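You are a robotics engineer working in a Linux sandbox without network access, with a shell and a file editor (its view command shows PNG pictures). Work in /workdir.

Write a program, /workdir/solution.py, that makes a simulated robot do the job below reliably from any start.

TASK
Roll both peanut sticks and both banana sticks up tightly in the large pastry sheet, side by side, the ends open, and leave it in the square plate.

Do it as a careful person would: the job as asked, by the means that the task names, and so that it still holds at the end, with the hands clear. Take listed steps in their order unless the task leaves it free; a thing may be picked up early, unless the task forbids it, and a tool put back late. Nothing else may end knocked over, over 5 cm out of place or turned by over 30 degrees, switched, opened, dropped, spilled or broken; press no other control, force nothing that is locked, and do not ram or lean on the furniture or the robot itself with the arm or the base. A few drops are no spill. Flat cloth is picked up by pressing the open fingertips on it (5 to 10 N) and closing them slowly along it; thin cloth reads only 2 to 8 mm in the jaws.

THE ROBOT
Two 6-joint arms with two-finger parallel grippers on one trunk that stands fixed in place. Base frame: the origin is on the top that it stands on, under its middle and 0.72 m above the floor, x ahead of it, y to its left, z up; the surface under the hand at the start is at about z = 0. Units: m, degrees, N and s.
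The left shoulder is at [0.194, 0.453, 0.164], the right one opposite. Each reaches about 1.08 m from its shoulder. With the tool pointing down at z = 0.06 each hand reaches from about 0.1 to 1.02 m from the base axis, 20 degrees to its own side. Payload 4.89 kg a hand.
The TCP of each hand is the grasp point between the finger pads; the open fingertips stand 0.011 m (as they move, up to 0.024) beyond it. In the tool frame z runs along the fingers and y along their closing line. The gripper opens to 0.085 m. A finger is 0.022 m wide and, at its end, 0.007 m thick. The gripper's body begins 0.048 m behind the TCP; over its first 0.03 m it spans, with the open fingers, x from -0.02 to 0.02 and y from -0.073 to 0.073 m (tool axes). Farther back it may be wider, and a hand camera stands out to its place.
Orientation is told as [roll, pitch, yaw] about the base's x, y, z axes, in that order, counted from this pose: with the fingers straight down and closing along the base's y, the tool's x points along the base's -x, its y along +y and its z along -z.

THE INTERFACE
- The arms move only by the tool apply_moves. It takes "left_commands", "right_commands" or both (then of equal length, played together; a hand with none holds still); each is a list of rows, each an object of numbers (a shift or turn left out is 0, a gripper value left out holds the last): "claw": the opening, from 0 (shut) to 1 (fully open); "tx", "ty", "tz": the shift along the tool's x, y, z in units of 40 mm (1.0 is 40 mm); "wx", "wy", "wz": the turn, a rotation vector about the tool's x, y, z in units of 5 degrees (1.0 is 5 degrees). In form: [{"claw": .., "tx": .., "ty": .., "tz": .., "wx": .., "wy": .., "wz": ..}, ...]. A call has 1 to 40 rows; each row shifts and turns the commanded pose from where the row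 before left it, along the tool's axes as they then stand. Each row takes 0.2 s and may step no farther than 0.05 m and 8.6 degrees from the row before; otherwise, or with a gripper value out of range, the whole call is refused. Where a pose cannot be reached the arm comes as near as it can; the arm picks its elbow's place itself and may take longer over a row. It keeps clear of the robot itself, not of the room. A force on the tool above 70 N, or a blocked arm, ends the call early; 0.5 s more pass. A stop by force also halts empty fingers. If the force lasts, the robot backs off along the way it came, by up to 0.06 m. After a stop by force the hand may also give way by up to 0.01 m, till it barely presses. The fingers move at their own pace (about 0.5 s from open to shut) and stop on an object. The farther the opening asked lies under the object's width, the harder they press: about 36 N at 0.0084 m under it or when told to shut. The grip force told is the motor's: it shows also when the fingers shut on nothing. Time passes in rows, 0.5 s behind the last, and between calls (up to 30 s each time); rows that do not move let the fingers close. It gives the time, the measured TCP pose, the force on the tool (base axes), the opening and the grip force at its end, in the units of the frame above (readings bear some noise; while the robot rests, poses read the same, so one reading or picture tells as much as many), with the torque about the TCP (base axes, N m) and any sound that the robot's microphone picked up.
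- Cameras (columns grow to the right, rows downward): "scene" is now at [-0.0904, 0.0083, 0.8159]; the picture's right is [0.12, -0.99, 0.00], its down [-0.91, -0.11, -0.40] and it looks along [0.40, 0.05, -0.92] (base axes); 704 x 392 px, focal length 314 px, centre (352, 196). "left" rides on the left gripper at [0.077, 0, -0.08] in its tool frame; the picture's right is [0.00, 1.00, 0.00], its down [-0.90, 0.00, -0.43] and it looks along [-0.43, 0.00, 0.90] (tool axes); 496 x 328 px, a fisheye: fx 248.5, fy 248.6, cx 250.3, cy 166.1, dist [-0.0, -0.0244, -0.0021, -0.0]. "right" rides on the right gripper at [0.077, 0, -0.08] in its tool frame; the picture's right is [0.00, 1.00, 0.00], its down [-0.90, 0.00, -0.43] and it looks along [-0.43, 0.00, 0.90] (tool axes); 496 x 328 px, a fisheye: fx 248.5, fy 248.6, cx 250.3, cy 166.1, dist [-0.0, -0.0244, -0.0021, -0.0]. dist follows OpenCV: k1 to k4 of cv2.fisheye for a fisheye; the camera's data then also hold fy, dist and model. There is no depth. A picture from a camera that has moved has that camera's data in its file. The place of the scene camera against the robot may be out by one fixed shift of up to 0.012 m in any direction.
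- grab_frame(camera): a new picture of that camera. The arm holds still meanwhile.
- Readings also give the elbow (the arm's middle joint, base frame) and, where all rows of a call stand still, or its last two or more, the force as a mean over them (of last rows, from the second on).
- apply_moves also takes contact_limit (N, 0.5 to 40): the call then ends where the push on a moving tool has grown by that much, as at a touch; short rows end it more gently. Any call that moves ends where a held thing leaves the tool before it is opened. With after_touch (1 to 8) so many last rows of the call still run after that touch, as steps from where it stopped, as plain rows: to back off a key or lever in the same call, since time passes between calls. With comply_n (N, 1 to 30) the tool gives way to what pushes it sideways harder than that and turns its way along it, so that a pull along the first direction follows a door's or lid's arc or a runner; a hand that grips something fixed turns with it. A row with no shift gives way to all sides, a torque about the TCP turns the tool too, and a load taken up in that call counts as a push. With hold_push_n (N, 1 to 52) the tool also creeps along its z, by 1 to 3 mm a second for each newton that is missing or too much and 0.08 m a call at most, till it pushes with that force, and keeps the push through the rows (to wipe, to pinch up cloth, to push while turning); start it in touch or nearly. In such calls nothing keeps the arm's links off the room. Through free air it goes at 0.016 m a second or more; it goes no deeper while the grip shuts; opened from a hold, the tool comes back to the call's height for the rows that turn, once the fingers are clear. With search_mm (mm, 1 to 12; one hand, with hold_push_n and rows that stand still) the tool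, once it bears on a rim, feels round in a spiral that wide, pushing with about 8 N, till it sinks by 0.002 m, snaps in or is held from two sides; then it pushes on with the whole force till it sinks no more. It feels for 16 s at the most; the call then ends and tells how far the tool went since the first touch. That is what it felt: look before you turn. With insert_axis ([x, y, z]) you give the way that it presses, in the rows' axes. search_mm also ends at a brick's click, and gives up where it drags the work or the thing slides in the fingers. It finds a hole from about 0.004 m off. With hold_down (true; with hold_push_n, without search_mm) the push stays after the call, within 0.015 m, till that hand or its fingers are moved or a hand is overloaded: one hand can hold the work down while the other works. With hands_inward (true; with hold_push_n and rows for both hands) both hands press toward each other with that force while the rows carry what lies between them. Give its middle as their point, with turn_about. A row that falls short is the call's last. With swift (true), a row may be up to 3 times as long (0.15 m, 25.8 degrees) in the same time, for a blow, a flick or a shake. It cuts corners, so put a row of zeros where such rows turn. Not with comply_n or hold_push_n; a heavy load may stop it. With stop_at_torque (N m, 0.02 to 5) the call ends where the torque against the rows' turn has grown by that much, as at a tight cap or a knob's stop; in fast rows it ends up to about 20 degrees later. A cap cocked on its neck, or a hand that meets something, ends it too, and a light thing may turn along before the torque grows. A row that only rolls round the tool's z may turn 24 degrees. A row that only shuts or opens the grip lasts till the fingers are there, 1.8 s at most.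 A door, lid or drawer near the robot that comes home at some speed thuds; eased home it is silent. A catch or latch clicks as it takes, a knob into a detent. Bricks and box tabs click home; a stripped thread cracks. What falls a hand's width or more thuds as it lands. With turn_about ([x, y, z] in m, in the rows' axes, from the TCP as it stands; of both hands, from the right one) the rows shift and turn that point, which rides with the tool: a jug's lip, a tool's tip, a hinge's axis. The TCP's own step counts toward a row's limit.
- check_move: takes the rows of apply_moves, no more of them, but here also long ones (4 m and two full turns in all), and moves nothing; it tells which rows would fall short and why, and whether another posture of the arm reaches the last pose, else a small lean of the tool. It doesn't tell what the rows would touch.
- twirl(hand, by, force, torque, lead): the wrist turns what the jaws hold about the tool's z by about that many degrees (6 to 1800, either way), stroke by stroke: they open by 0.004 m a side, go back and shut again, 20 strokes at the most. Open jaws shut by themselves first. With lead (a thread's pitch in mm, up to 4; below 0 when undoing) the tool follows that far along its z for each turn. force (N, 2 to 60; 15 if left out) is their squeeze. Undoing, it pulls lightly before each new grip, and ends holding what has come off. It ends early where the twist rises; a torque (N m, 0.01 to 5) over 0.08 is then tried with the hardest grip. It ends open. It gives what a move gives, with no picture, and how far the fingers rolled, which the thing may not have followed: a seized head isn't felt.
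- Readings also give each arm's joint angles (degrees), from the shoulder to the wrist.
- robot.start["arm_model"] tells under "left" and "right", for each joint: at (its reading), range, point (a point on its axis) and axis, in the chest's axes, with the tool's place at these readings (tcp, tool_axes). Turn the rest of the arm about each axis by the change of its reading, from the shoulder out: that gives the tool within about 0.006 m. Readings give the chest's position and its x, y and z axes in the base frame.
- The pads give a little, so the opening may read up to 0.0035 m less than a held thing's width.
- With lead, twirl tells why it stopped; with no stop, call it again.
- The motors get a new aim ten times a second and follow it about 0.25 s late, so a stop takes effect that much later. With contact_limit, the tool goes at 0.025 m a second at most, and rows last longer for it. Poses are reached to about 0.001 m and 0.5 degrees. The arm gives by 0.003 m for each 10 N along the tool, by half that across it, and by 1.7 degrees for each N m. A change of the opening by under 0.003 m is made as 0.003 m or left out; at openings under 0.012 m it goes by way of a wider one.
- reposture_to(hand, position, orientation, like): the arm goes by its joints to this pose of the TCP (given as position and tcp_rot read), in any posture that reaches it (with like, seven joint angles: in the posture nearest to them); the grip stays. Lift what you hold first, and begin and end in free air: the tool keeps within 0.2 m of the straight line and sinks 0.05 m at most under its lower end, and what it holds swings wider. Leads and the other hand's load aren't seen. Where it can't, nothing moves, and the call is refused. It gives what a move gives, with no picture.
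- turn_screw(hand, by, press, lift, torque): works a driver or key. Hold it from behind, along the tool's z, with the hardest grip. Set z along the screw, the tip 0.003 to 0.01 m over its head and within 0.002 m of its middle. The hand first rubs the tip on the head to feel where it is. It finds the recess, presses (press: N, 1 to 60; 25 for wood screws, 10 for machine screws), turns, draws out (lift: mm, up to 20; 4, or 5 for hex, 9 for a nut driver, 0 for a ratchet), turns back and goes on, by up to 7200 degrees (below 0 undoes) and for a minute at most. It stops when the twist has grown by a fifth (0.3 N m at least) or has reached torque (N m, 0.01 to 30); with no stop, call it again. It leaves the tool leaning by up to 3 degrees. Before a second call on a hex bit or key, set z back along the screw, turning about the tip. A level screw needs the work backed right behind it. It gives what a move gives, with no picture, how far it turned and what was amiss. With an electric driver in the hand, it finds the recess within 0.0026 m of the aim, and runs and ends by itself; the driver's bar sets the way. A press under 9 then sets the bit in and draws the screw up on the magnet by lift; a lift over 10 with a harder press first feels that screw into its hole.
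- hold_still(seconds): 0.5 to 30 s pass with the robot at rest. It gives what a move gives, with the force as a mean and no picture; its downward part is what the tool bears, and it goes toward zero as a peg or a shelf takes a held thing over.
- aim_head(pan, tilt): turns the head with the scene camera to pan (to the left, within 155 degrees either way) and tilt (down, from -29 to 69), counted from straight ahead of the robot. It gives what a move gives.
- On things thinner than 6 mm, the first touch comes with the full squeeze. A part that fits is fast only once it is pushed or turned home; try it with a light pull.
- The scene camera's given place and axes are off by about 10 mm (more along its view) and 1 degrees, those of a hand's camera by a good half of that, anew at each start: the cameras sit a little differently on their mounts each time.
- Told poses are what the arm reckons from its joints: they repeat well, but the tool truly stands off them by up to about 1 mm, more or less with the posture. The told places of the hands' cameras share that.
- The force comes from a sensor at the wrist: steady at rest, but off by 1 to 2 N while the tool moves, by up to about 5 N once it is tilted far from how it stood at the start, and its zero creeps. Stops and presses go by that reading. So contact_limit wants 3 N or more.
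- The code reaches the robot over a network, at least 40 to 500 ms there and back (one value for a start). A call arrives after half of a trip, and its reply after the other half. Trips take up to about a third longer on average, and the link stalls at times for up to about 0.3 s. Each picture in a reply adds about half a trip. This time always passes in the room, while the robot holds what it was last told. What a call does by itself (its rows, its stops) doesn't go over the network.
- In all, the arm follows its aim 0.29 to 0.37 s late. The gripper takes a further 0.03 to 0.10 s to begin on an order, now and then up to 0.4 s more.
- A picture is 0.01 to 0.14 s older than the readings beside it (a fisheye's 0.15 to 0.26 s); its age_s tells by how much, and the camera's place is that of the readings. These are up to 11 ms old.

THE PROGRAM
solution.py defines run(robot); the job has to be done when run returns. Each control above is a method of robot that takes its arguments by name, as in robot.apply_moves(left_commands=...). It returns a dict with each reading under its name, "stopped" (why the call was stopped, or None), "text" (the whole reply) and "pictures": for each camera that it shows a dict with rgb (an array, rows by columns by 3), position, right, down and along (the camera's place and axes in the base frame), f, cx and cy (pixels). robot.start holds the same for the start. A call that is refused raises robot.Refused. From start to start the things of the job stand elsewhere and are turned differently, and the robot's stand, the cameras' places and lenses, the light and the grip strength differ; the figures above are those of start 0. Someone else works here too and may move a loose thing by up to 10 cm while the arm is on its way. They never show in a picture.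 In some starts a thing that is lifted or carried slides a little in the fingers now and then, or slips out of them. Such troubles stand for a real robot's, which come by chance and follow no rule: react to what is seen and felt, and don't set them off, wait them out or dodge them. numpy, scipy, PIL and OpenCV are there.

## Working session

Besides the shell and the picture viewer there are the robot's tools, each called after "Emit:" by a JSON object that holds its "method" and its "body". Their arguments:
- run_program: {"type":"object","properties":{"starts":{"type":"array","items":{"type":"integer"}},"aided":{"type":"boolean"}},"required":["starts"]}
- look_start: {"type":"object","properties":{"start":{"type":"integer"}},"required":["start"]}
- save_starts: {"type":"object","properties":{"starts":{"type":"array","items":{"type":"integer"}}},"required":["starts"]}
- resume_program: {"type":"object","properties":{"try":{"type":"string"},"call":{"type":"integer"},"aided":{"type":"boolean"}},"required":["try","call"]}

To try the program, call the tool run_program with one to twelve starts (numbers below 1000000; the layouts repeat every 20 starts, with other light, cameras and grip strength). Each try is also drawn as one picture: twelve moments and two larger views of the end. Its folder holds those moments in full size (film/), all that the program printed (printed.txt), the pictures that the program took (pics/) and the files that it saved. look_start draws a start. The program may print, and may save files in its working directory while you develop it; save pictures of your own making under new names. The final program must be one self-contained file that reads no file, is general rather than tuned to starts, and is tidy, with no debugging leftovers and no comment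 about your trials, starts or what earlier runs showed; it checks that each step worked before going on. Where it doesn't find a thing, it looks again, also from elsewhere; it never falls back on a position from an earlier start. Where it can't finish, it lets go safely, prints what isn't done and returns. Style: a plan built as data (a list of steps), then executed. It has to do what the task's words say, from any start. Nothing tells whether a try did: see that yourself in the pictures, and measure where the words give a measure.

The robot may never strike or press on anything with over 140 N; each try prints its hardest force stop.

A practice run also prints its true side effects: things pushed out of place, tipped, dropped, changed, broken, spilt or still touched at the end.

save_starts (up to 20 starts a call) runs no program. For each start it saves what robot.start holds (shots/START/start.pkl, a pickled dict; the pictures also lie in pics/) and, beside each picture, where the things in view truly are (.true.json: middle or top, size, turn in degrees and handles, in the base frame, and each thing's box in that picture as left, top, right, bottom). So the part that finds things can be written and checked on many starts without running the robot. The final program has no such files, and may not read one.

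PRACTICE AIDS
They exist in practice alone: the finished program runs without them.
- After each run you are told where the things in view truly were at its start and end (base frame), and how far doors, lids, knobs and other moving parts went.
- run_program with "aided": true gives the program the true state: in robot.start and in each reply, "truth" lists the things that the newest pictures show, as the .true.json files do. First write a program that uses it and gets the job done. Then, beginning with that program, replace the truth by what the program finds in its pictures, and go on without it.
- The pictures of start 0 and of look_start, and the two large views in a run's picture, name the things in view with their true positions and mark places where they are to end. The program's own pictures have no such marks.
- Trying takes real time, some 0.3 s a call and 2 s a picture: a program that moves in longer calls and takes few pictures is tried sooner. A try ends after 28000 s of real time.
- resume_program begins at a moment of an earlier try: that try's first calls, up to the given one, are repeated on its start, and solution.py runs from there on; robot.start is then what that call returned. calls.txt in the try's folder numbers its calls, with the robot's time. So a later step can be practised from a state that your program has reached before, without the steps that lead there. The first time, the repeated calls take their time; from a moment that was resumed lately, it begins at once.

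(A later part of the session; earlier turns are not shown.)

```bash
cd /workdir; ls runs | tail; cat runs/042_start2/log.txt | cut -c1-260
```

```text
038_start7
038_start8
039_start0
039_start13
039_start14
039_start15
039_start7
039_start8
042_start2
042_start3
== bring the arms into position call 0
[2] take_position r23 t=7.3 p=[-173.2 -257.7  339.1] r=[0.1, -0.3, -20.1] F=[-0.5, 0.3, -0.2] w=85.1 g=0.1 
[3] take_position l9 t=10.0 p=[379.4 250.3 260.2] r=[0.2, 0.0, 0.0] F=[-0.3, 0.1, 0.4] w=85.1 g=0.1 
== find the board and the plate call 3
[5] look_from l9 t=13.2 p=[267.5   2.9 222.5] r=[0.2, 0.1, -0.5] F=[0.1, -0.1, 0.1] w=85.1 g=0.1 
[6] pic [[149,63,8],[149,-62,8],[347,-62,8],[347,63,8]] p[244. 286.  12.]y3 p[246. 245.  12.]y3 b[248. 204.  12.]y3 b[251. 163.  12.]y3
    seen the board B(250.5,1.2,8 y0.0 201.0x197.0)
[8] look_from l11 t=17.1 p=[250.    1.4 190. ] r=[0.0, 0.0, -179.9] F=[0.3, -0.2, 0.3] w=85.1 g=0.1 
[9] pic [[149,63,8],[149,-62,8],[347,-62,8],[347,63,8]] p[244. 286.  12.]y3 p[246. 245.  12.]y3 b[248. 204.  12.]y3 b[251. 163.  12.]y3
[11] look_from l13 t=21.4 p=[250.2   1.  150.5] r=[-0.1, 0.0, -90.1] F=[0.0, -0.2, 0.4] w=85.1 g=0.0 
[12] pic [[149,63,8],[149,-62,8],[347,-62,8],[347,63,8]] p[244. 286.  12.]y3 p[246. 245.  12.]y3 b[248. 204.  12.]y3 b[251. 163.  12.]y3
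[14] look_from l13 t=25.6 p=[250.5 -53.5 170.3] r=[0.0, 0.2, 0.0] F=[-0.1, 0.2, 0.2] w=85.1 g=0.1 
[15] pic [[149,63,8],[149,-62,8],[347,-62,8],[347,63,8]] p[244. 286.  12.]y3 p[246. 245.  12.]y3 b[248. 204.  12.]y3 b[251. 163.  12.]y3
[17] look_from l5 t=28.3 p=[250.5  56.5 199.8] r=[0.0, 0.2, -0.1] F=[0.2, -0.5, 0.1] w=85.1 g=0.1 
[18] pic [[149,63,8],[149,-62,8],[347,-62,8],[347,63,8]] p[244. 286.  12.]y3 p[246. 245.  12.]y3 b[248. 204.  12.]y3 b[251. 163.  12.]y3
    mount [-2.7  2.7 -4.8  0.8  0.2 -0.1] B(247.7,-0.3,8 y-0.1 203.7x199.6) B(483.5,-197.3,4 y1.4 264.8x264.8)
== find the sticks call 18
[20] look_from l3 t=30.6 p=[259.8  55.1 197.8] r=[0.0, 0.2, -0.1] F=[-0.2, 0.1, 0.7] w=85.1 g=0.2 
[21] pic [[149,63,8],[149,-62,8],[347,-62,8],[347,63,8]] p[244. 286.  12.]y3 p[246. 245.  12.]y3 b[248. 204.  12.]y3 b[251. 163.  12.]y3
    places {'banana': array([248.5, 182.4,   4. ]), 'peanut': array([244.2, 264.4,   4. ])}
== lay the sheet across the board call 21
[23] look_from l5 t=33.4 p=[259.8 -30.  173.2] r=[0.0, 0.2, -0.1] F=[0.0, 0.1, 0.2] w=85.1 g=0.0 
[24] pic [[149,63,8],[149,-62,8],[347,-62,8],[347,63,8]] p[244. 286.  12.]y3 p[246. 245.  12.]y3 b[248. 204.  12.]y3 b[251. 163.  12.]y3
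    seen the spread sheet [B(247.7,-0.2,8 y-0.1 203.7x199.6) B(250.2,-0.0,8 y179.7 200.9x122.9) False]
[25] slide_sheet l15 t=37.8 p=[250.4   0.4  30. ] r=[-0.1, 0.0, -90.4] F=[-0.4, 0.4, 3.9] w=50.6 g=0.2 
[26] slide_sheet l12 t=42.0 p=[247.2 -14.3  29.7] r=[0.0, -0.1, 5.1] F=[0.1, 0.0, 3.6] w=49.9 g=2.2 
[27] slide_sheet l3 t=43.5 p=[248.  -13.1  68. ] r=[0.0, 0.0, 5.6] F=[0.1, 0.0, 0.0] w=49.3 g=0.0 
[29] look_from l6 t=45.9 p=[259.5 -30.8 172.8] r=[-0.1, 0.0, 0.0] F=[-0.1, -0.3, 0.0] w=84.8 g=0.0 
[30] pic [[181,-109,8],[306,-112,7],[311,80,8],[187,83,8]] p[244. 286.  12.]y3 p[246. 245.  12.]y3 b[248. 204.  12.]y3 b[251. 163.  12.]y3
    seen the spread sheet [B(247.6,-0.5,8 y0.1 203.7x199.6) B(246.0,-15.8,8 y268.2 190.5x122.5) False]
[31] slide_sheet l7 t=48.7 p=[246.1 -16.   29.8] r=[0.1, 0.2, -1.5] F=[-1.4, 0.9, 4.7] w=50.6 g=0.3 
[32] slide_sheet l6 t=50.9 p=[247.4 -19.7  29.9] r=[0.1, 0.1, 0.3] F=[-1.4, 2.4, 4.2] w=50.6 g=0.6 
[33] slide_sheet l3 t=52.4 p=[247.4 -19.5  68.6] r=[0.0, 0.1, 0.3] F=[0.2, -0.2, -0.3] w=49.9 g=0.1 
[35] look_from l6 t=54.7 p=[259.6 -29.9 172.6] r=[-0.2, 0.0, 0.3] F=[0.0, -0.2, -0.2] w=85.1 g=0.1 
[36] pic [[183,-110,8],[308,-113,7],[311,77,8],[186,78,8]] p[244. 286.  12.]y3 p[246. 245.  12.]y3 b[248. 204.  12.]y3 b[251. 163.  12.]y3
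    seen the spread sheet [B(247.5,-0.6,8 y-0.0 203.7x199.6) B(246.9,-18.4,8 y89.2 187.9x122.7) False]
[37] slide_sheet l7 t=57.6 p=[247.2 -18.6  29.8] r=[0.0, 0.1, -0.6] F=[-1.0, 0.9, 6.8] w=50.6 g=1.2 
[38] slide_sheet l6 t=59.6 p=[247.5 -20.1  29.4] r=[0.2, -0.3, 0.2] F=[-1.8, 3.8, 7.1] w=51.2 g=2.7 
[39] slide_sheet l3 t=61.1 p=[247.8 -21.6  68.3] r=[-0.3, -0.1, 0.2] F=[0.1, -0.6, 0.0] w=49.9 g=0.2 
[41] look_from l6 t=63.5 p=[260.4 -30.3 173.3] r=[-0.1, 0.3, 0.2] F=[0.0, -0.7, -0.1] w=85.1 g=0.0 
[42] pic [[183,-111,8],[308,-114,7],[311,77,8],[186,77,8]] p[244. 286.  12.]y3 p[246. 245.  12.]y3 b[248. 204.  12.]y3 b[251. 163.  12.]y3
    seen the spread sheet [B(247.5,-0.4,8 y-0.1 203.7x199.6) B(246.9,-18.6,8 y269.4 188.0x122.5) False]
== crimp a lip into the hanging end call 42
[43] scoop l7 t=66.3 p=[ 245.8 -115.7   34.5] r=[20.0, 0.0, -0.8] F=[1.1, -0.3, 0.5] w=22.4 g=0.1 
[44] scoop l14 t=70.0 p=[ 245.8 -115.    35.5] r=[35.1, 0.1, -0.8] F=[2.0, -0.1, -0.1] w=1.3 g=20.5 
[45] crimp_lip l11 t=73.1 p=[246.1 -98.1  33.7] r=[0.2, 0.0, -0.8] F=[-0.5, 0.8, 4.4] w=1.3 g=20.9 
[46] crimp_lip l7 t=75.8 p=[245.8 -97.9  83.6] r=[0.2, 0.0, -0.8] F=[0.2, -0.8, 0.1] w=26.2 g=0.1 
[48] look_from l5 t=78.0 p=[259.8 -30.8 172.7] r=[0.2, 0.0, -0.1] F=[-0.3, -0.8, 0.1] w=85.1 g=0.1 
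[49] pic [[186,-105,27],[303,-105,30],[311,77,8],[186,77,8]] p[244. 286.  12.]y3 p[246. 245.  12.]y3 b[248. 204.  12.]y3 b[251. 163.  12.]y3
    seen the spread sheet [B(247.6,-0.6,8 y-0.2 203.7x199.6) B(247.2,-14.0,8 y269.3 179.0x122.8) True]
== turn the sheet round call 49
[51] look_from l3 t=80.3 p=[259.8 -30.9 172.7] r=[0.2, 0.0, -0.1] F=[-0.1, -0.5, 0.1] w=85.1 g=0.1 
[52] pic [[186,-105,27],[303,-105,30],[311,77,8],[186,77,8]] p[244. 286.  12.]y3 p[246. 245.  12.]y3 b[248. 204.  12.]y3 b[251. 163.  12.]y3
    seen the spread sheet [B(247.6,-0.5,8 y-0.1 203.7x199.6) B(247.0,-14.1,8 y269.3 179.0x122.9) True]
[53] slide_sheet l7 t=83.0 p=[246.9 -19.2  29.7] r=[0.1, 0.1, -0.7] F=[-0.6, -0.2, 6.6] w=50.9 g=0.7 
[54] slide_sheet l24 t=88.7 p=[247.3 -21.2  29.7] r=[0.0, -0.1, 174.7] F=[-1.7, -0.9, 6.2] w=50.9 g=0.6 
[55] slide_sheet l3 t=90.2 p=[247.4 -21.4  68.8] r=[0.0, -0.1, 174.4] F=[0.1, -0.6, 0.0] w=50.6 g=0.0 
[57] look_from l30 t=97.4 p=[259.5 -29.9 172.4] r=[0.2, -0.2, -0.4] F=[-0.2, -0.5, 0.0] w=85.1 g=0.1 
[58] pic [[289,77,27],[175,51,30],[218,-131,0],[337,-95,8]] p[244. 286.  12.]y3 p[246. 245.  12.]y3 b[248. 204.  12.]y3 b[251. 163.  12.]y3
    seen the spread sheet [B(247.6,-0.4,8 y-0.1 203.7x199.6) B(251.3,-28.0,8 y105.7 179.3x122.8) True]
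[59] slide_sheet l7 t=100.2 p=[250.7 -23.6  29.7] r=[0.1, 0.0, 15.4] F=[-0.9, 1.1, 7.2] w=50.9 g=0.7 
[60] slide_sheet l6 t=102.6 p=[248.6 -21.3  30.3] r=[0.0, -0.1, -3.4] F=[0.4, -2.3, 5.4] w=48.3 g=0.7 
[61] slide_sheet l2 t=103.9 p=[246.7 -19.4  67.5] r=[-0.2, -0.2, -3.2] F=[0.3, -0.4, 0.3] w=49.6 g=0.0 
[63] look_from l6 t=106.3 p=[260.5 -30.9 173.1] r=[0.3, -0.1, -0.2] F=[-0.2, -0.8, 0.1] w=85.1 g=0.1 
[64] pic [[312,66,26],[195,70,30],[186,-116,6],[311,-115,6]] p[244. 286.  12.]y3 p[246. 245.  12.]y3 b[248. 204.  12.]y3 b[251. 163.  12.]y3
    seen the spread sheet [B(247.5,-0.6,8 y-0.0 203.7x199.6) B(248.6,-25.9,8 y89.2 178.9x123.2) True]
== lay the peanut sticks on the sheet call 64
[66] look_from l10 t=110.0 p=[254.9 264.  113.8] r=[-0.1, 0.4, -0.2] F=[-0.3, -0.7, 0.5] w=85.1 g=0.0 
[67] pic [[312,66,26],[195,70,30],[186,-116,6],[311,-115,6]] p[244. 286.  12.]y3 p[246. 245.  12.]y3 b[248. 204.  12.]y3 b[251. 163.  12.]y3
    seen a peanut stick [B(246.3,244.7,4 y3.6 90.4x13.3) B(243.8,285.3,4 y3.6 90.9x13.5)]
[69] shift_sticks l4 t=112.5 p=[244.4 265.2  47.4] r=[0.3, 19.8, 4.1] F=[0.7, -0.6, 0.0] w=66.6 g=0.1 
[70] descend l5 t=114.4 p=[243.7 264.6  26.5] r=[-0.1, 20.0, 3.4] F=[0.6, -0.7, 0.5] w=66.6 g=0.1 
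[71] shift_sticks l8 t=117.0 p=[245.7 264.5  31.9] r=[-0.1, 19.9, 3.4] F=[0.7, -0.7, 0.2] w=34.6 g=0.0 
[72] squeeze l3 t=118.5 p=[246.1 264.7  32.8] r=[-0.1, 19.9, 3.4] F=[0.4, -0.7, -0.4] w=32.3 g=1.8 
[73] shift_sticks l16 t=122.6 p=[248.3 -16.1  39.1] r=[-0.3, 20.1, -1.1] F=[0.5, -0.6, 0.2] w=32.3 g=1.6 
[74] shift_sticks l7 t=124.9 p=[249.2 -14.4  86.7] r=[0.1, 19.8, -0.9] F=[0.7, -0.8, -0.2] w=38.4 g=0.0 
[76] look_from l5 t=127.1 p=[261.3 -16.1 119.2] r=[0.1, 0.0, 0.0] F=[-0.2, -0.4, -0.1] w=85.1 g=0.1 
[77] pic [[312,66,26],[195,70,30],[186,-118,3],[311,-117,4]] p[247.  -8.  17.]y-1 p[247. -24.  17.]y-1 b[248. 204.  12.]y3 b[251. 163.  12.]y3
    seen a peanut stick [B(247.8,-9.2,9 y-1.0 91.8x15.3) B(246.8,-24.6,9 y-1.2 91.9x15.3)]
== lay the banana sticks on them call 77
[79] look_from l7 t=130.2 p=[260.2 182.5 112.9] r=[0.0, 0.1, 0.0] F=[-0.2, -0.6, 0.6] w=85.1 g=0.1 
[80] pic [[312,66,26],[195,70,30],[186,-118,3],[311,-117,4]] p[247.  -8.  17.]y-1 p[247. -24.  17.]y-1 b[248. 204.  12.]y3 b[251. 163.  12.]y3
    seen a banana stick [B(250.5,162.7,4 y3.3 89.7x14.3) B(248.0,203.3,4 y3.1 90.7x14.3)]
[82] shift_sticks l5 t=132.9 p=[247.5 183.1  48.4] r=[-0.4, 20.0, 3.1] F=[0.6, -0.7, 0.8] w=66.6 g=0.1 
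[83] descend l5 t=134.8 p=[247.7 183.   26.8] r=[-0.4, 19.9, 3.1] F=[0.5, -0.8, 0.0] w=66.6 g=0.0 
[84] shift_sticks l8 t=137.5 p=[249.9 182.6  32.2] r=[-0.2, 20.2, 3.2] F=[0.7, -0.7, 0.1] w=34.6 g=0.0 
[85] squeeze l3 t=139.2 p=[249.9 182.6  32.2] r=[-0.2, 20.2, 3.2] F=[0.9, -0.8, 0.5] w=31.4 g=3.5 
[86] shift_sticks l14 t=142.9 p=[249.6 -15.6  54.5] r=[0.0, 20.0, -0.9] F=[1.0, -0.3, -0.1] w=31.4 g=2.8 
[87] shift_sticks l7 t=145.4 p=[249.2 -14.9 103.2] r=[0.0, 19.9, -0.9] F=[0.3, -0.4, 0.2] w=38.1 g=0.0 
[89] look_from l5 t=147.6 p=[260.7 -16.1 135. ] r=[-0.2, 0.1, 0.1] F=[-0.1, -0.5, 0.3] w=84.8 g=0.0 
[90] pic [[312,66,26],[195,70,30],[186,-118,3],[311,-117,4]] p[247.  -8.  16.]y-1 p[247. -24.  16.]y-1 b[249.  -7.  33.]y-1 b[249. -23.  33.]y-1
    seen a banana stick [B(248.3,-8.1,25 y-0.8 91.0x16.0) B(247.8,-24.2,25 y-1.1 91.8x15.8)]
== press the sticks together call 90
[91] square_pile l2 t=149.4 p=[249.3 -15.5  71.3] r=[0.0, 0.2, -0.8] F=[0.0, -0.7, 0.7] w=43.5 g=0.0 
[92] descend l8 t=151.9 p=[248.4 -15.8  34.7] r=[-0.1, 0.2, -0.8] F=[0.2, -0.5, 0.9] w=43.5 g=0.1 
[93] square_pile l2 t=153.5 p=[248.4 -15.   34.5] r=[0.0, -0.4, -0.8] F=[-0.1, -0.7, 0.2] w=35.5 g=0.1 
[94] squeeze l3 t=155.0 p=[248.4 -15.   34.5] r=[0.0, -0.4, -0.8] F=[-0.3, -0.9, 0.5] w=32.6 g=2.5 
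[95] square_pile l6 t=157.4 p=[248.8 -14.9  81.9] r=[0.0, -0.4, -0.8] F=[0.0, -0.8, 0.1] w=39.7 g=0.0 
== wind the inner flap round the sticks call 95
[97] look_from l5 t=159.6 p=[259.1 -30.7 172.9] r=[0.2, 0.0, 0.1] F=[0.0, -0.6, -0.1] w=85.1 g=0.1 
[98] pic [[312,66,27],[195,70,30],[186,-118,3],[311,-117,3]] p[248.  -7.  17.]y-1 p[246. -23.  17.]y-1 b[248.  -7.  33.]y-1 b[250. -24.  33.]y-1
    seen the spread sheet [B(247.9,-0.7,8 y-0.2 203.7x199.6) B(249.2,-26.6,8 y88.4 179.9x122.8) True]
[99] pinch_lip l13 t=164.0 p=[251.2  56.9  35.9] r=[-0.1, -0.1, -1.4] F=[-0.2, -0.3, 0.7] w=1.6 g=20.8 
[101] wind l15 t=168.4 p=[248.4 -44.9  61.7] r=[60.1, 0.0, -1.8] F=[2.8, -0.3, 0.2] w=1.3 g=21.2 
[102] wind l12 t=171.8 p=[248.4 -33.3 100.5] r=[-0.1, 0.0, -1.6] F=[0.3, -0.4, 0.2] w=13.4 g=0.0 
[104] look_from l4 t=173.8 p=[260.6 -16.  148.6] r=[-0.1, 0.1, -1.0] F=[0.1, -1.2, -0.2] w=85.1 g=0.0 
[105] pic [[309,-34,37],[193,-34,36],[186,-118,2],[311,-117,3]] p[248.  -7.  17.]y-1 p[246. -23.  17.]y-1 b[248.  -7.  33.]y-1 b[250. -24.  33.]y-1
    seen the pastry [87.89 22.94 0.00]
== wind the outer flap round them call 105
[107] look_from l4 t=176.3 p=[259.8 -86.1 148.5] r=[-0.1, 0.1, -1.0] F=[0.3, -0.8, 0.0] w=85.1 g=0.2 
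[108] pic [[309,-34,37],[193,-34,36],[186,-118,2],[311,-117,3]] p[248.  -7.  17.]y-1 p[246. -23.  17.]y-1 b[248.  -7.  33.]y-1 b[250. -24.  33.]y-1
    seen the hanging end 102.01
[109] scoop l6 t=178.9 p=[ 247.3 -120.7   33.7] r=[19.9, -0.2, -0.9] F=[1.6, -0.7, -0.1] w=22.4 g=0.0 
[110] scoop l14 t=182.6 p=[ 247.1 -119.2   36.4] r=[34.9, 0.3, -0.8] F=[2.0, -0.6, -0.1] w=0.0 g=17.5 
!! Could not wind the outer flap round them: the jaws missed the hanging end.
[111] let_go l7 t=185.2 p=[ 247.7 -119.4  110.5] r=[34.9, 0.3, -0.8] F=[2.2, -0.5, -0.3] w=8.0 g=0.1 
[113] look_from l7 t=187.9 p=[260.  -86.1 149.7] r=[0.4, 0.0, -0.9] F=[-0.2, -0.5, 0.0] w=85.1 g=0.0 
[114] pic [[309,-34,37],[193,-35,36],[186,-118,2],[311,-117,3]] p[248.  -7.  17.]y-1 p[246. -23.  17.]y-1 b[248.  -7.  33.]y-1 b[250. -24.  33.]y-1
    seen the hanging end 102.18
[115] scoop l6 t=190.4 p=[ 247.5 -120.2   33.8] r=[19.6, 0.3, -0.8] F=[1.5, -0.6, -0.2] w=22.4 g=0.1 
[116] scoop l14 t=194.1 p=[ 247.1 -119.7   35.1] r=[34.7, 0.3, -0.7] F=[2.2, -0.5, 0.0] w=0.0 g=17.4 
!! Could not wind the outer flap round them: the jaws missed the hanging end.
[117] let_go l7 t=196.6 p=[ 247.1 -119.6  110.3] r=[34.7, 0.3, -0.7] F=[2.4, -0.8, -0.1] w=8.0 g=0.1 
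[119] look_from l7 t=199.2 p=[259.6 -85.5 149.1] r=[0.1, -0.1, -0.9] F=[0.1, -0.7, 0.1] w=85.1 g=0.1 
[120] pic [[309,-34,37],[193,-35,36],[186,-118,2],[311,-117,3]] p[247.  -7.  17.]y-1 p[246. -23.  17.]y-1 b[248.  -7.  33.]y-1 b[250. -24.  33.]y-1
    seen the hanging end 101.95
[121] pluck l6 t=201.8 p=[ 247.6 -103.1   32.2] r=[4.2, -0.1, -0.8] F=[0.4, -0.4, 0.6] w=39.7 g=0.0 
[122] pluck l4 t=203.4 p=[247.5 -90.8  29.5] r=[4.1, -0.1, -0.8] F=[0.9, -1.9, 2.1] w=39.7 g=0.0 
[123] pluck l8 t=206.3 p=[247.9 -97.   34.3] r=[-0.2, 0.3, -0.8] F=[0.5, -0.5, -0.1] w=0.0 g=15.8 
!! Could not wind the outer flap round them: the jaws missed the end of the sheet.
[124] let_go l8 t=209.0 p=[248.1 -96.7 109.8] r=[-0.2, 0.3, -0.8] F=[0.4, -0.6, -0.1] w=8.0 g=0.0 
[126] look_from l4 t=211.2 p=[260.2 -85.5 148.8] r=[-0.2, 0.2, -0.8] F=[0.1, -0.6, 0.1] w=85.1 g=0.1 
[127] pic [[309,-34,37],[193,-35,36],[186,-118,3],[311,-118,3]] p[247.  -7.  17.]y-1 p[246. -24.  17.]y-1 b[248.  -7.  33.]y-1 b[250. -24.  33.]y-1
    seen the hanging end 102.08
[128] pluck l6 t=213.8 p=[ 247.9 -102.9   32. ] r=[3.9, -0.1, -0.7] F=[0.3, -0.7, 0.2] w=40.3 g=0.0 
[129] pluck l4 t=215.5 p=[248.  -91.2  29.7] r=[3.9, -0.1, -0.7] F=[0.2, -2.0, 2.1] w=40.3 g=0.0 
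[130] pluck l8 t=219.0 p=[247.6 -96.6  33.6] r=[-0.1, 0.0, -0.8] F=[-0.1, -0.9, 0.4] w=0.0 g=17.5 
!! Could not wind the outer flap round them: the jaws missed the end of the sheet.
[131] let_go l8 t=221.7 p=[247.8 -96.6 109.7] r=[-0.1, 0.0, -0.8] F=[0.1, -0.7, -0.1] w=8.0 g=0.0 
!! Not done: wind the outer flap round them; find room in the plate; put the roll in the plate.
```

View /workdir/runs/042_start3/film.png

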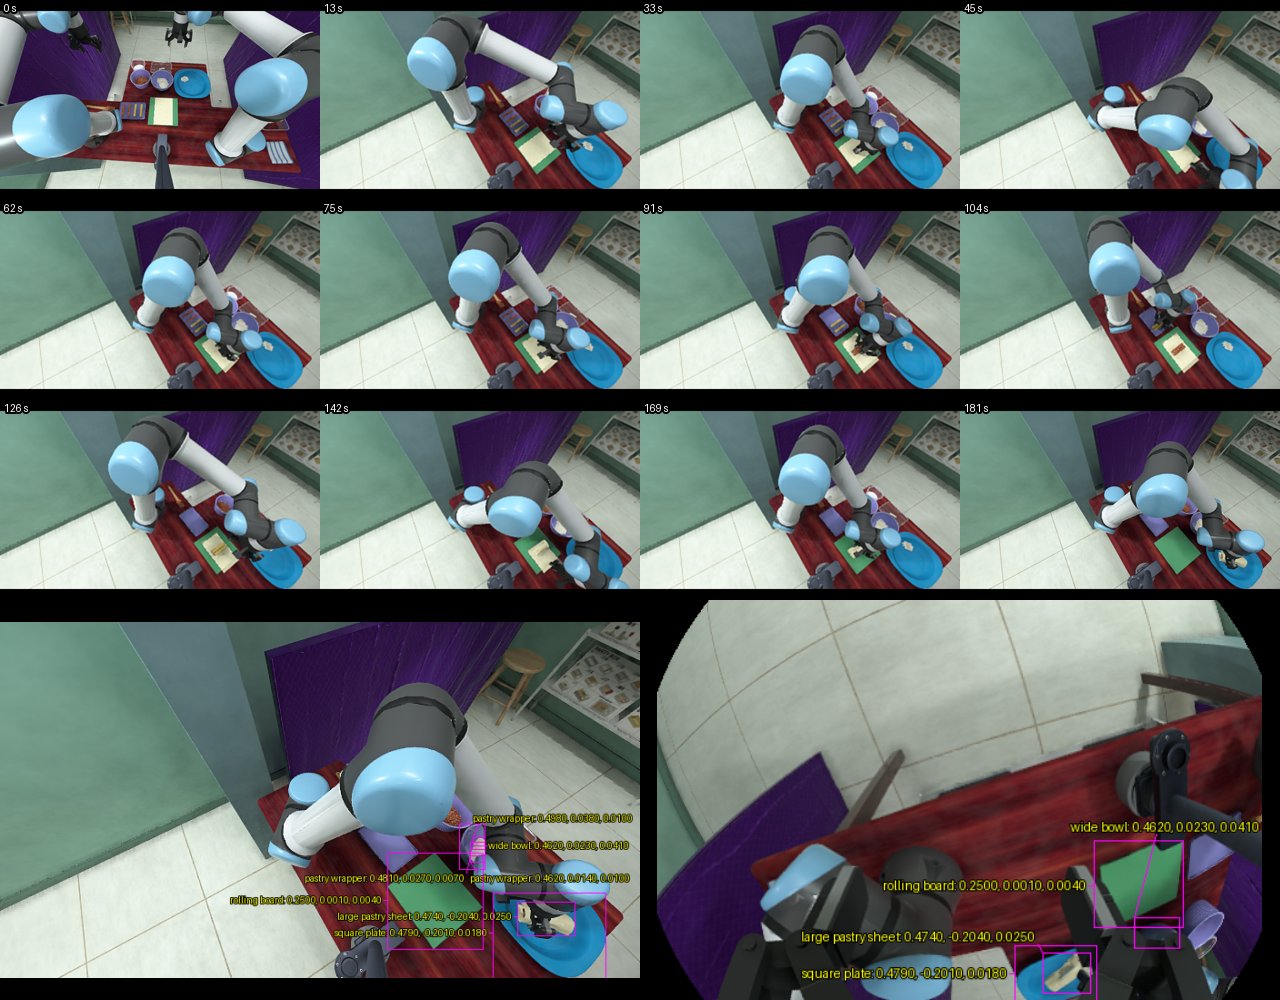

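```bash
cd /workdir; cat runs/042_start3/log.txt | cut -c1-230 | grep -v look_from | sed -n '14,200p'; ls runs/042_start2/*.png; cat dev/side.py
```

```text
    places {'banana': array([239.7, 171.4,   4. ]), 'peanut': array([235.3, 253.2,   4. ])}
== lay the sheet across the board call 21
[24] pic [[150,62,8],[152,-63,8],[350,-60,8],[348,65,8]] p[235. 275.  12.]y3 p[237. 234.  12.]y3 b[240. 193.  12.]y3 b[242. 152.  12.]y3
    seen the spread sheet [B(249.8,0.5,8 y1.0 203.3x199.3) B(252.0,0.5,8 y0.9 200.0x123.2) False]
[25] slide_sheet l15 t=32.8 p=[253.    0.3  30.1] r=[0.2, -0.2, -89.4] F=[0.1, 1.4, 6.3] w=50.7 g=0.9 
[26] slide_sheet l12 t=35.9 p=[251.5 -13.4  30.4] r=[0.1, -0.2, 6.3] F=[-0.3, 0.7, 4.1] w=50.3 g=0.2 
[27] slide_sheet l2 t=37.1 p=[249.1 -14.2  68.3] r=[-0.1, -0.1, 6.5] F=[0.6, -0.5, -0.4] w=50.3 g=0.1 
[30] pic [[191,-116,6],[316,-112,7],[310,85,8],[185,82,8]] p[235. 275.  12.]y3 p[237. 234.  12.]y3 b[240. 193.  12.]y3 b[242. 152.  12.]y3
    seen the spread sheet [B(249.7,0.3,8 y1.0 203.3x199.3) B(250.9,-15.5,8 y91.9 196.0x123.6) False]
== crimp a lip into the hanging end call 30
[31] scoop l7 t=41.5 p=[ 254.9 -115.5   34.9] r=[19.9, 0.2, 2.0] F=[0.2, 0.9, 0.8] w=22.6 g=0.1 
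[32] scoop l14 t=45.0 p=[ 253.5 -116.4   35.4] r=[35.1, -0.2, 1.9] F=[-0.6, 1.8, 0.1] w=1.5 g=38.5 
[33] crimp_lip l11 t=47.9 p=[254.4 -98.2  33.4] r=[0.0, 0.0, 1.9] F=[-0.7, 0.5, 3.5] w=1.1 g=38.6 
[34] crimp_lip l7 t=50.4 p=[254.4 -97.9  84.3] r=[0.0, 0.0, 1.9] F=[1.0, -0.3, -0.1] w=26.3 g=0.0 
[37] pic [[198,-106,33],[313,-108,24],[310,86,8],[185,82,8]] p[235. 275.  12.]y3 p[237. 234.  12.]y3 b[240. 193.  12.]y3 b[242. 152.  12.]y3
    seen the spread sheet [B(249.7,0.7,8 y1.1 203.3x199.3) B(250.9,-11.6,8 y272.5 188.9x123.8) True]
== turn the sheet round call 37
[40] pic [[198,-106,33],[313,-108,24],[310,86,8],[185,82,8]] p[235. 275.  12.]y3 p[237. 234.  12.]y3 b[240. 193.  12.]y3 b[242. 152.  12.]y3
    seen the spread sheet [B(249.6,0.3,8 y1.0 203.3x199.3) B(250.5,-11.8,8 y272.4 189.2x122.3) True]
[41] slide_sheet l7 t=56.2 p=[250.7 -15.5  30.3] r=[0.1, 0.1, 2.3] F=[-1.0, 1.6, 6.6] w=50.3 g=1.7 
[42] slide_sheet l24 t=61.7 p=[250.8 -15.9  30.4] r=[0.1, -0.1, 175.9] F=[-1.4, 0.1, 6.9] w=50.3 g=0.8 
[43] slide_sheet l2 t=62.9 p=[249.7 -15.   68.1] r=[0.1, -0.1, 175.4] F=[0.2, -0.2, -0.2] w=50.0 g=0.1 
[46] pic [[294,79,33],[179,71,24],[198,-121,3],[322,-107,8]] p[235. 275.  12.]y3 p[237. 234.  12.]y3 b[240. 193.  12.]y3 b[242. 152.  12.]y3
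    seen the spread sheet [B(250.2,0.7,8 y1.0 203.3x199.3) B(249.6,-20.6,8 y96.6 188.0x123.4) True]
[47] slide_sheet l7 t=72.0 p=[249.  -17.2  30.2] r=[0.0, 0.0, 6.2] F=[-1.0, 1.1, 6.6] w=50.3 g=1.0 
[48] slide_sheet l6 t=73.9 p=[250.2 -16.   30.1] r=[-0.1, 0.1, -0.1] F=[-2.4, -1.7, 6.2] w=50.3 g=0.9 
[49] slide_sheet l2 t=75.0 p=[250.1 -15.3  68.5] r=[0.3, -0.2, -0.2] F=[0.3, -0.1, 0.0] w=50.0 g=0.1 
[52] pic [[304,74,33],[188,78,24],[189,-116,6],[314,-113,6]] p[235. 275.  12.]y3 p[237. 234.  12.]y3 b[240. 193.  12.]y3 b[242. 152.  12.]y3
    seen the spread sheet [B(249.7,0.7,8 y1.1 203.3x199.3) B(249.8,-19.6,8 y91.4 188.2x123.3) True]
== lay the peanut sticks on the sheet call 52
[55] pic [[304,74,33],[188,78,24],[189,-116,6],[314,-113,6]] p[235. 275.  12.]y3 p[237. 234.  12.]y3 b[240. 193.  12.]y3 b[242. 152.  12.]y3
    seen a peanut stick [B(238.2,233.7,4 y3.5 90.3x13.1) B(235.9,274.3,4 y3.3 90.6x13.4)]
[57] shift_sticks l4 t=81.9 p=[237.1 254.1  48.6] r=[0.3, 20.2, 3.6] F=[0.6, -1.0, 0.4] w=65.9 g=0.0 
[58] descend l5 t=83.7 p=[235.4 254.6  26.1] r=[-0.5, 20.0, 3.4] F=[1.1, -0.6, -0.1] w=65.9 g=0.1 
[59] shift_sticks l8 t=86.2 p=[237.4 254.8  31.5] r=[-0.5, 20.0, 3.3] F=[0.8, -1.0, -0.5] w=33.7 g=0.0 
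[60] squeeze l3 t=87.5 p=[237.6 253.4  32.4] r=[0.0, 19.7, 3.5] F=[0.9, 0.1, -1.0] w=32.6 g=4.7 
[61] shift_sticks l15 t=91.2 p=[248.7  -6.3  37. ] r=[0.2, 20.1, 1.2] F=[1.1, -0.5, -0.6] w=32.6 g=5.3 
[62] shift_sticks l7 t=93.3 p=[250.4  -5.2  86.1] r=[-0.1, 19.6, 1.6] F=[1.2, -0.3, -0.3] w=38.1 g=0.0 
[65] pic [[304,74,33],[188,78,24],[189,-116,6],[314,-113,6]] p[247.   2.  17.]y1 p[247. -14.  17.]y1 b[240. 193.  12.]y3 b[242. 152.  12.]y3
    seen a peanut stick [B(247.5,1.2,9 y1.2 91.9x15.4) B(247.5,-14.3,9 y1.0 91.9x15.4)]
== lay the banana sticks on them call 65
[68] pic [[304,74,33],[188,78,24],[189,-116,6],[314,-113,6]] p[247.   2.  17.]y1 p[247. -14.  17.]y1 b[240. 193.  12.]y3 b[242. 152.  12.]y3
    seen a banana stick [B(241.7,151.5,4 y3.0 89.8x14.4) B(239.3,192.3,4 y3.1 91.0x14.4)]
[70] shift_sticks l5 t=99.7 p=[239. 172.  48.] r=[-0.2, 20.2, 3.2] F=[0.7, -0.4, 0.1] w=65.9 g=0.0 
[71] descend l5 t=101.5 p=[239.3 172.2  26.6] r=[-0.2, 20.1, 3.2] F=[0.7, 0.0, 0.3] w=65.9 g=0.1 
[72] shift_sticks l8 t=104.0 p=[241.1 171.9  32.2] r=[-0.2, 20.1, 3.2] F=[0.2, -0.7, -0.5] w=34.0 g=0.0 
[73] squeeze l3 t=105.3 p=[241.5 172.7  32.1] r=[-0.2, 20.1, 3.2] F=[0.1, -0.6, 0.1] w=31.1 g=3.6 
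[74] shift_sticks l14 t=108.9 p=[250.8  -5.6  53.6] r=[0.0, 20.3, 1.6] F=[0.9, -1.0, -0.3] w=31.1 g=4.0 
[75] shift_sticks l7 t=111.2 p=[250.5  -5.3 102.4] r=[-0.1, 20.2, 1.6] F=[0.9, -0.6, -0.6] w=38.1 g=0.1 
[78] pic [[304,74,33],[188,78,24],[189,-116,6],[314,-113,6]] p[247.   2.  16.]y1 p[247. -14.  16.]y1 b[249.   3.  33.]y1 b[249. -14.  33.]y1
    seen a banana stick [B(248.9,1.8,25 y1.7 91.2x16.1) B(249.4,-14.5,25 y1.4 91.7x16.2)]
== press the sticks together call 78
[79] square_pile l2 t=114.4 p=[249.1  -5.8  71.7] r=[-0.1, 0.1, 1.2] F=[-0.1, -0.5, 0.4] w=43.7 g=0.1 
[80] descend l8 t=116.7 p=[249.4  -6.   33.6] r=[-0.1, 0.1, 1.2] F=[0.0, -0.7, 0.7] w=43.7 g=0.0 
[81] square_pile l2 t=117.8 p=[249.2  -5.9  34.5] r=[-0.2, 0.1, 1.2] F=[-0.5, -0.3, 0.7] w=35.2 g=0.1 
[82] squeeze l3 t=119.1 p=[249.2  -5.9  34.5] r=[-0.2, 0.1, 1.2] F=[-0.4, -1.0, 0.8] w=32.9 g=0.9 
[83] squeeze l2 t=120.2 p=[249.2  -5.9  34.5] r=[-0.2, 0.1, 1.2] F=[-0.4, -0.8, 0.7] w=36.3 g=0.0 
[84] squeeze l3 t=121.7 p=[249.2  -5.9  34.5] r=[-0.2, 0.1, 1.2] F=[-0.1, -0.8, 1.0] w=32.6 g=2.7 
[85] square_pile l6 t=123.8 p=[249.1  -5.9  82.7] r=[-0.2, 0.1, 1.2] F=[0.0, -0.7, -0.5] w=39.2 g=0.1 
== wind the inner flap round the sticks call 85
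[88] pic [[304,74,33],[188,78,24],[189,-116,6],[314,-113,6]] p[247.   2.  17.]y1 p[247. -14.  17.]y1 b[249.   2.  33.]y1 b[249. -14.  33.]y1
    seen the spread sheet [B(249.9,0.4,8 y1.1 203.3x199.3) B(249.9,-19.9,8 y91.1 188.9x123.3) True]
[89] pinch_lip l13 t=129.9 p=[248.2  67.5  35.4] r=[0.2, -0.1, 1.0] F=[0.1, -0.3, 0.0] w=1.1 g=38.8 
[91] wind l15 t=133.9 p=[250.  -35.4  61.6] r=[59.9, 0.1, 0.9] F=[-0.8, 2.4, -0.4] w=1.1 g=38.8 
[92] wind l12 t=137.0 p=[249.8 -24.  100.4] r=[-0.1, 0.0, 1.0] F=[0.1, -0.3, 0.0] w=14.1 g=0.0 
[95] pic [[303,-26,37],[188,-22,39],[189,-116,6],[314,-113,6]] p[247.   2.  17.]y1 p[247. -14.  17.]y1 b[249.   2.  33.]y1 b[249. -14.  33.]y1
    seen the pastry [93.22 23.36 0.00]
== wind the outer flap round them call 95
[98] pic [[303,-26,37],[188,-22,39],[189,-116,6],[314,-113,6]] p[247.   2.  17.]y1 p[247. -14.  17.]y1 b[249.   2.  33.]y1 b[249. -14.  33.]y1
    seen the hanging end 109.03
[99] scoop l6 t=142.5 p=[ 252.  -118.    34.1] r=[20.0, 0.1, 1.5] F=[-0.2, 0.6, 0.0] w=21.8 g=0.0 
[100] scoop l14 t=146.0 p=[ 251.6 -117.    35.2] r=[35.1, 0.0, 1.4] F=[-0.3, 1.7, 0.0] w=1.5 g=38.7 
[101] check<wind left hand would fall short: row 12, 13 (row 12: the arm would meet the robot's body; short by 0.008 m and 6.0 degrees; another pos
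[102] check<wind left hand would fall short: row 12 (row 12: the arm would meet the robot's body; short by 0.011 m and 7.0 degrees; no clear postur
[103] check<wind left hand would fall short: row 11 (row 11: the arm would meet the robot's body; short by 0.003 m and 2.0 degrees; no clear postur
[105] wind l15 t=150.4 p=[248.7  43.1  65.8] r=[-38.9, 0.0, 1.2] F=[-0.1, -1.7, 0.9] w=1.1 g=38.5 
[106] wind l8 t=152.7 p=[248.1  38.9  88.7] r=[-0.3, -0.3, 1.5] F=[0.4, -0.3, 0.1] w=40.7 g=0.1 
[109] pic [[304,-24,39],[187,-19,40],[188,25,27],[311,26,28]] p[247.   1.  17.]y1 p[247. -15.  17.]y1 b[249.   2.  33.]y1 b[249. -15.  33.]y1
    seen the pastry [22.43 32.26 0.00]
== find room in the plate call 109
[112] pic [[304,-24,39],[187,-19,40],[188,25,27],[311,26,28]] p[247.   1.  17.]y1 p[247. -15.  17.]y1 b[249.   2.  33.]y1 b[249. -15.  33.]y1
    seen the plate [B(477.5,-200.9,4 y3.0 269.2x269.2) <2302>]
    landing B(474.1,-204.2,4 y-45.5 0.0x0.0)
== put the roll in the plate call 112
[115] pic [[304,-24,39],[187,-19,40],[188,25,27],[311,26,28]] p[247.   1.  17.]y1 p[247. -15.  17.]y1 b[249.   2.  33.]y1 b[249. -15.  33.]y1
    seen a closed roll B(252.0,-1.2,38 y1.3 130.6x52.8)
[116] serve l2 t=161.7 p=[249.   -3.2  79.8] r=[-0.1, -0.2, 1.2] F=[0.4, 0.4, 0.2] w=52.2 g=0.1 
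[117] descend l10 t=164.4 p=[249.4  -1.9  33.3] r=[0.0, -0.2, 1.7] F=[0.3, -0.4, 0.1] w=52.2 g=0.1 
[118] serve l2 t=166.2 p=[249.1  -5.4  34.5] r=[0.2, 0.2, 1.2] F=[0.2, 0.3, 0.0] w=37.7 g=0.3 
[119] squeeze l3 t=168.3 p=[249.1  -5.4  35.3] r=[0.2, 0.2, 1.2] F=[0.2, -0.3, -0.3] w=34.8 g=4.7 
[120] squeeze l2 t=169.4 p=[249.1  -5.4  35.3] r=[0.2, 0.2, 1.2] F=[0.5, -0.4, 0.2] w=38.9 g=0.1 
[121] squeeze l3 t=170.9 p=[249.1  -5.3  35.2] r=[0.2, 0.2, 1.2] F=[0.6, 0.1, -0.1] w=34.8 g=7.9 
[122] serve l16 t=174.8 p=[ 473.6 -204.7   30.6] r=[0.0, 0.2, -45.5] F=[0.9, 0.1, 1.2] w=34.8 g=8.1 
[123] serve l6 t=176.8 p=[ 474.3 -204.4   81.4] r=[0.0, 0.2, -45.5] F=[0.3, -0.8, -0.1] w=41.4 g=0.0 
[126] pic [[498,-259,34],[421,-171,35],[454,-142,17],[537,-232,22]] p[ 478. -198.   13.]y-46 p[ 466. -209.   13.]y-46 b[ 479. -200.   29.]y-46 b[ 466. -211.   29.]y-46
    seen a closed roll B(477.5,-205.1,34 y139.1 128.2x42.0)
!! The roll lies in the plate.
[129] pic [[498,-259,34],[421,-171,35],[454,-142,17],[537,-232,22]] p[ 478. -198.   13.]y-46 p[ 466. -209.   13.]y-46 b[ 479. -200.   29.]y-46 b[ 466. -211.   29.]y-46
runs/042_start2/film.png
runs/042_start2/v006_survey.png
runs/042_start2/v009_survey.png
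runs/042_start2/v012_survey.png
runs/042_start2/v015_survey.png
runs/042_start2/v018_survey.png
runs/042_start2/v021_find_filling.png
runs/042_start2/v024_lay_sheet.png
runs/042_start2/v030_lay_sheet.png
runs/042_start2/v036_lay_sheet.png
runs/042_start2/v042_lay_sheet.png
runs/042_start2/v049_crimp_lip.png
runs/042_start2/v052_lay_sheet.png
runs/042_start2/v058_lay_sheet.png
runs/042_start2/v064_lay_sheet.png
runs/042_start2/v067_lay_pair.png
runs/042_start2/v077_lay_pair.png
runs/042_start2/v080_lay_pair.png
runs/042_start2/v090_lay_pair.png
runs/042_start2/v098_wind_inner_flap.png
runs/042_start2/v105_wind_inner_flap.png
runs/042_start2/v108_wind_outer_flap.png
runs/042_start2/v114_wind_outer_flap.png
runs/042_start2/v120_wind_outer_flap.png
runs/042_start2/v127_wind_outer_flap.png
import sys, cv2, numpy as np, os
# side.py out cols x0 x1 y0 y1 scale files (pictures are turned upright)
out, cols = sys.argv[1], int(sys.argv[2]); x0,x1,y0,y1=map(int,sys.argv[3:7]); sc=float(sys.argv[7])
ims=[]
for f in sys.argv[8:]:
    im=cv2.imread(f)
    if im is None: continue
    im=im[::-1,::-1][y0:y1,x0:x1]
    im=cv2.resize(im,None,fx=sc,fy=sc,interpolation=cv2.INTER_CUBIC)
    cv2.putText(im,os.path.basename(f)[:-4],(4,16),0,0.55,(0,255,255),2)
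    ims.append(im)
while len(ims)%cols: ims.append(ims[0]*0)
cv2.imwrite(out,np.vstack([np.hstack(ims[i:i+cols]) for i in range(0,len(ims),cols)]))
```

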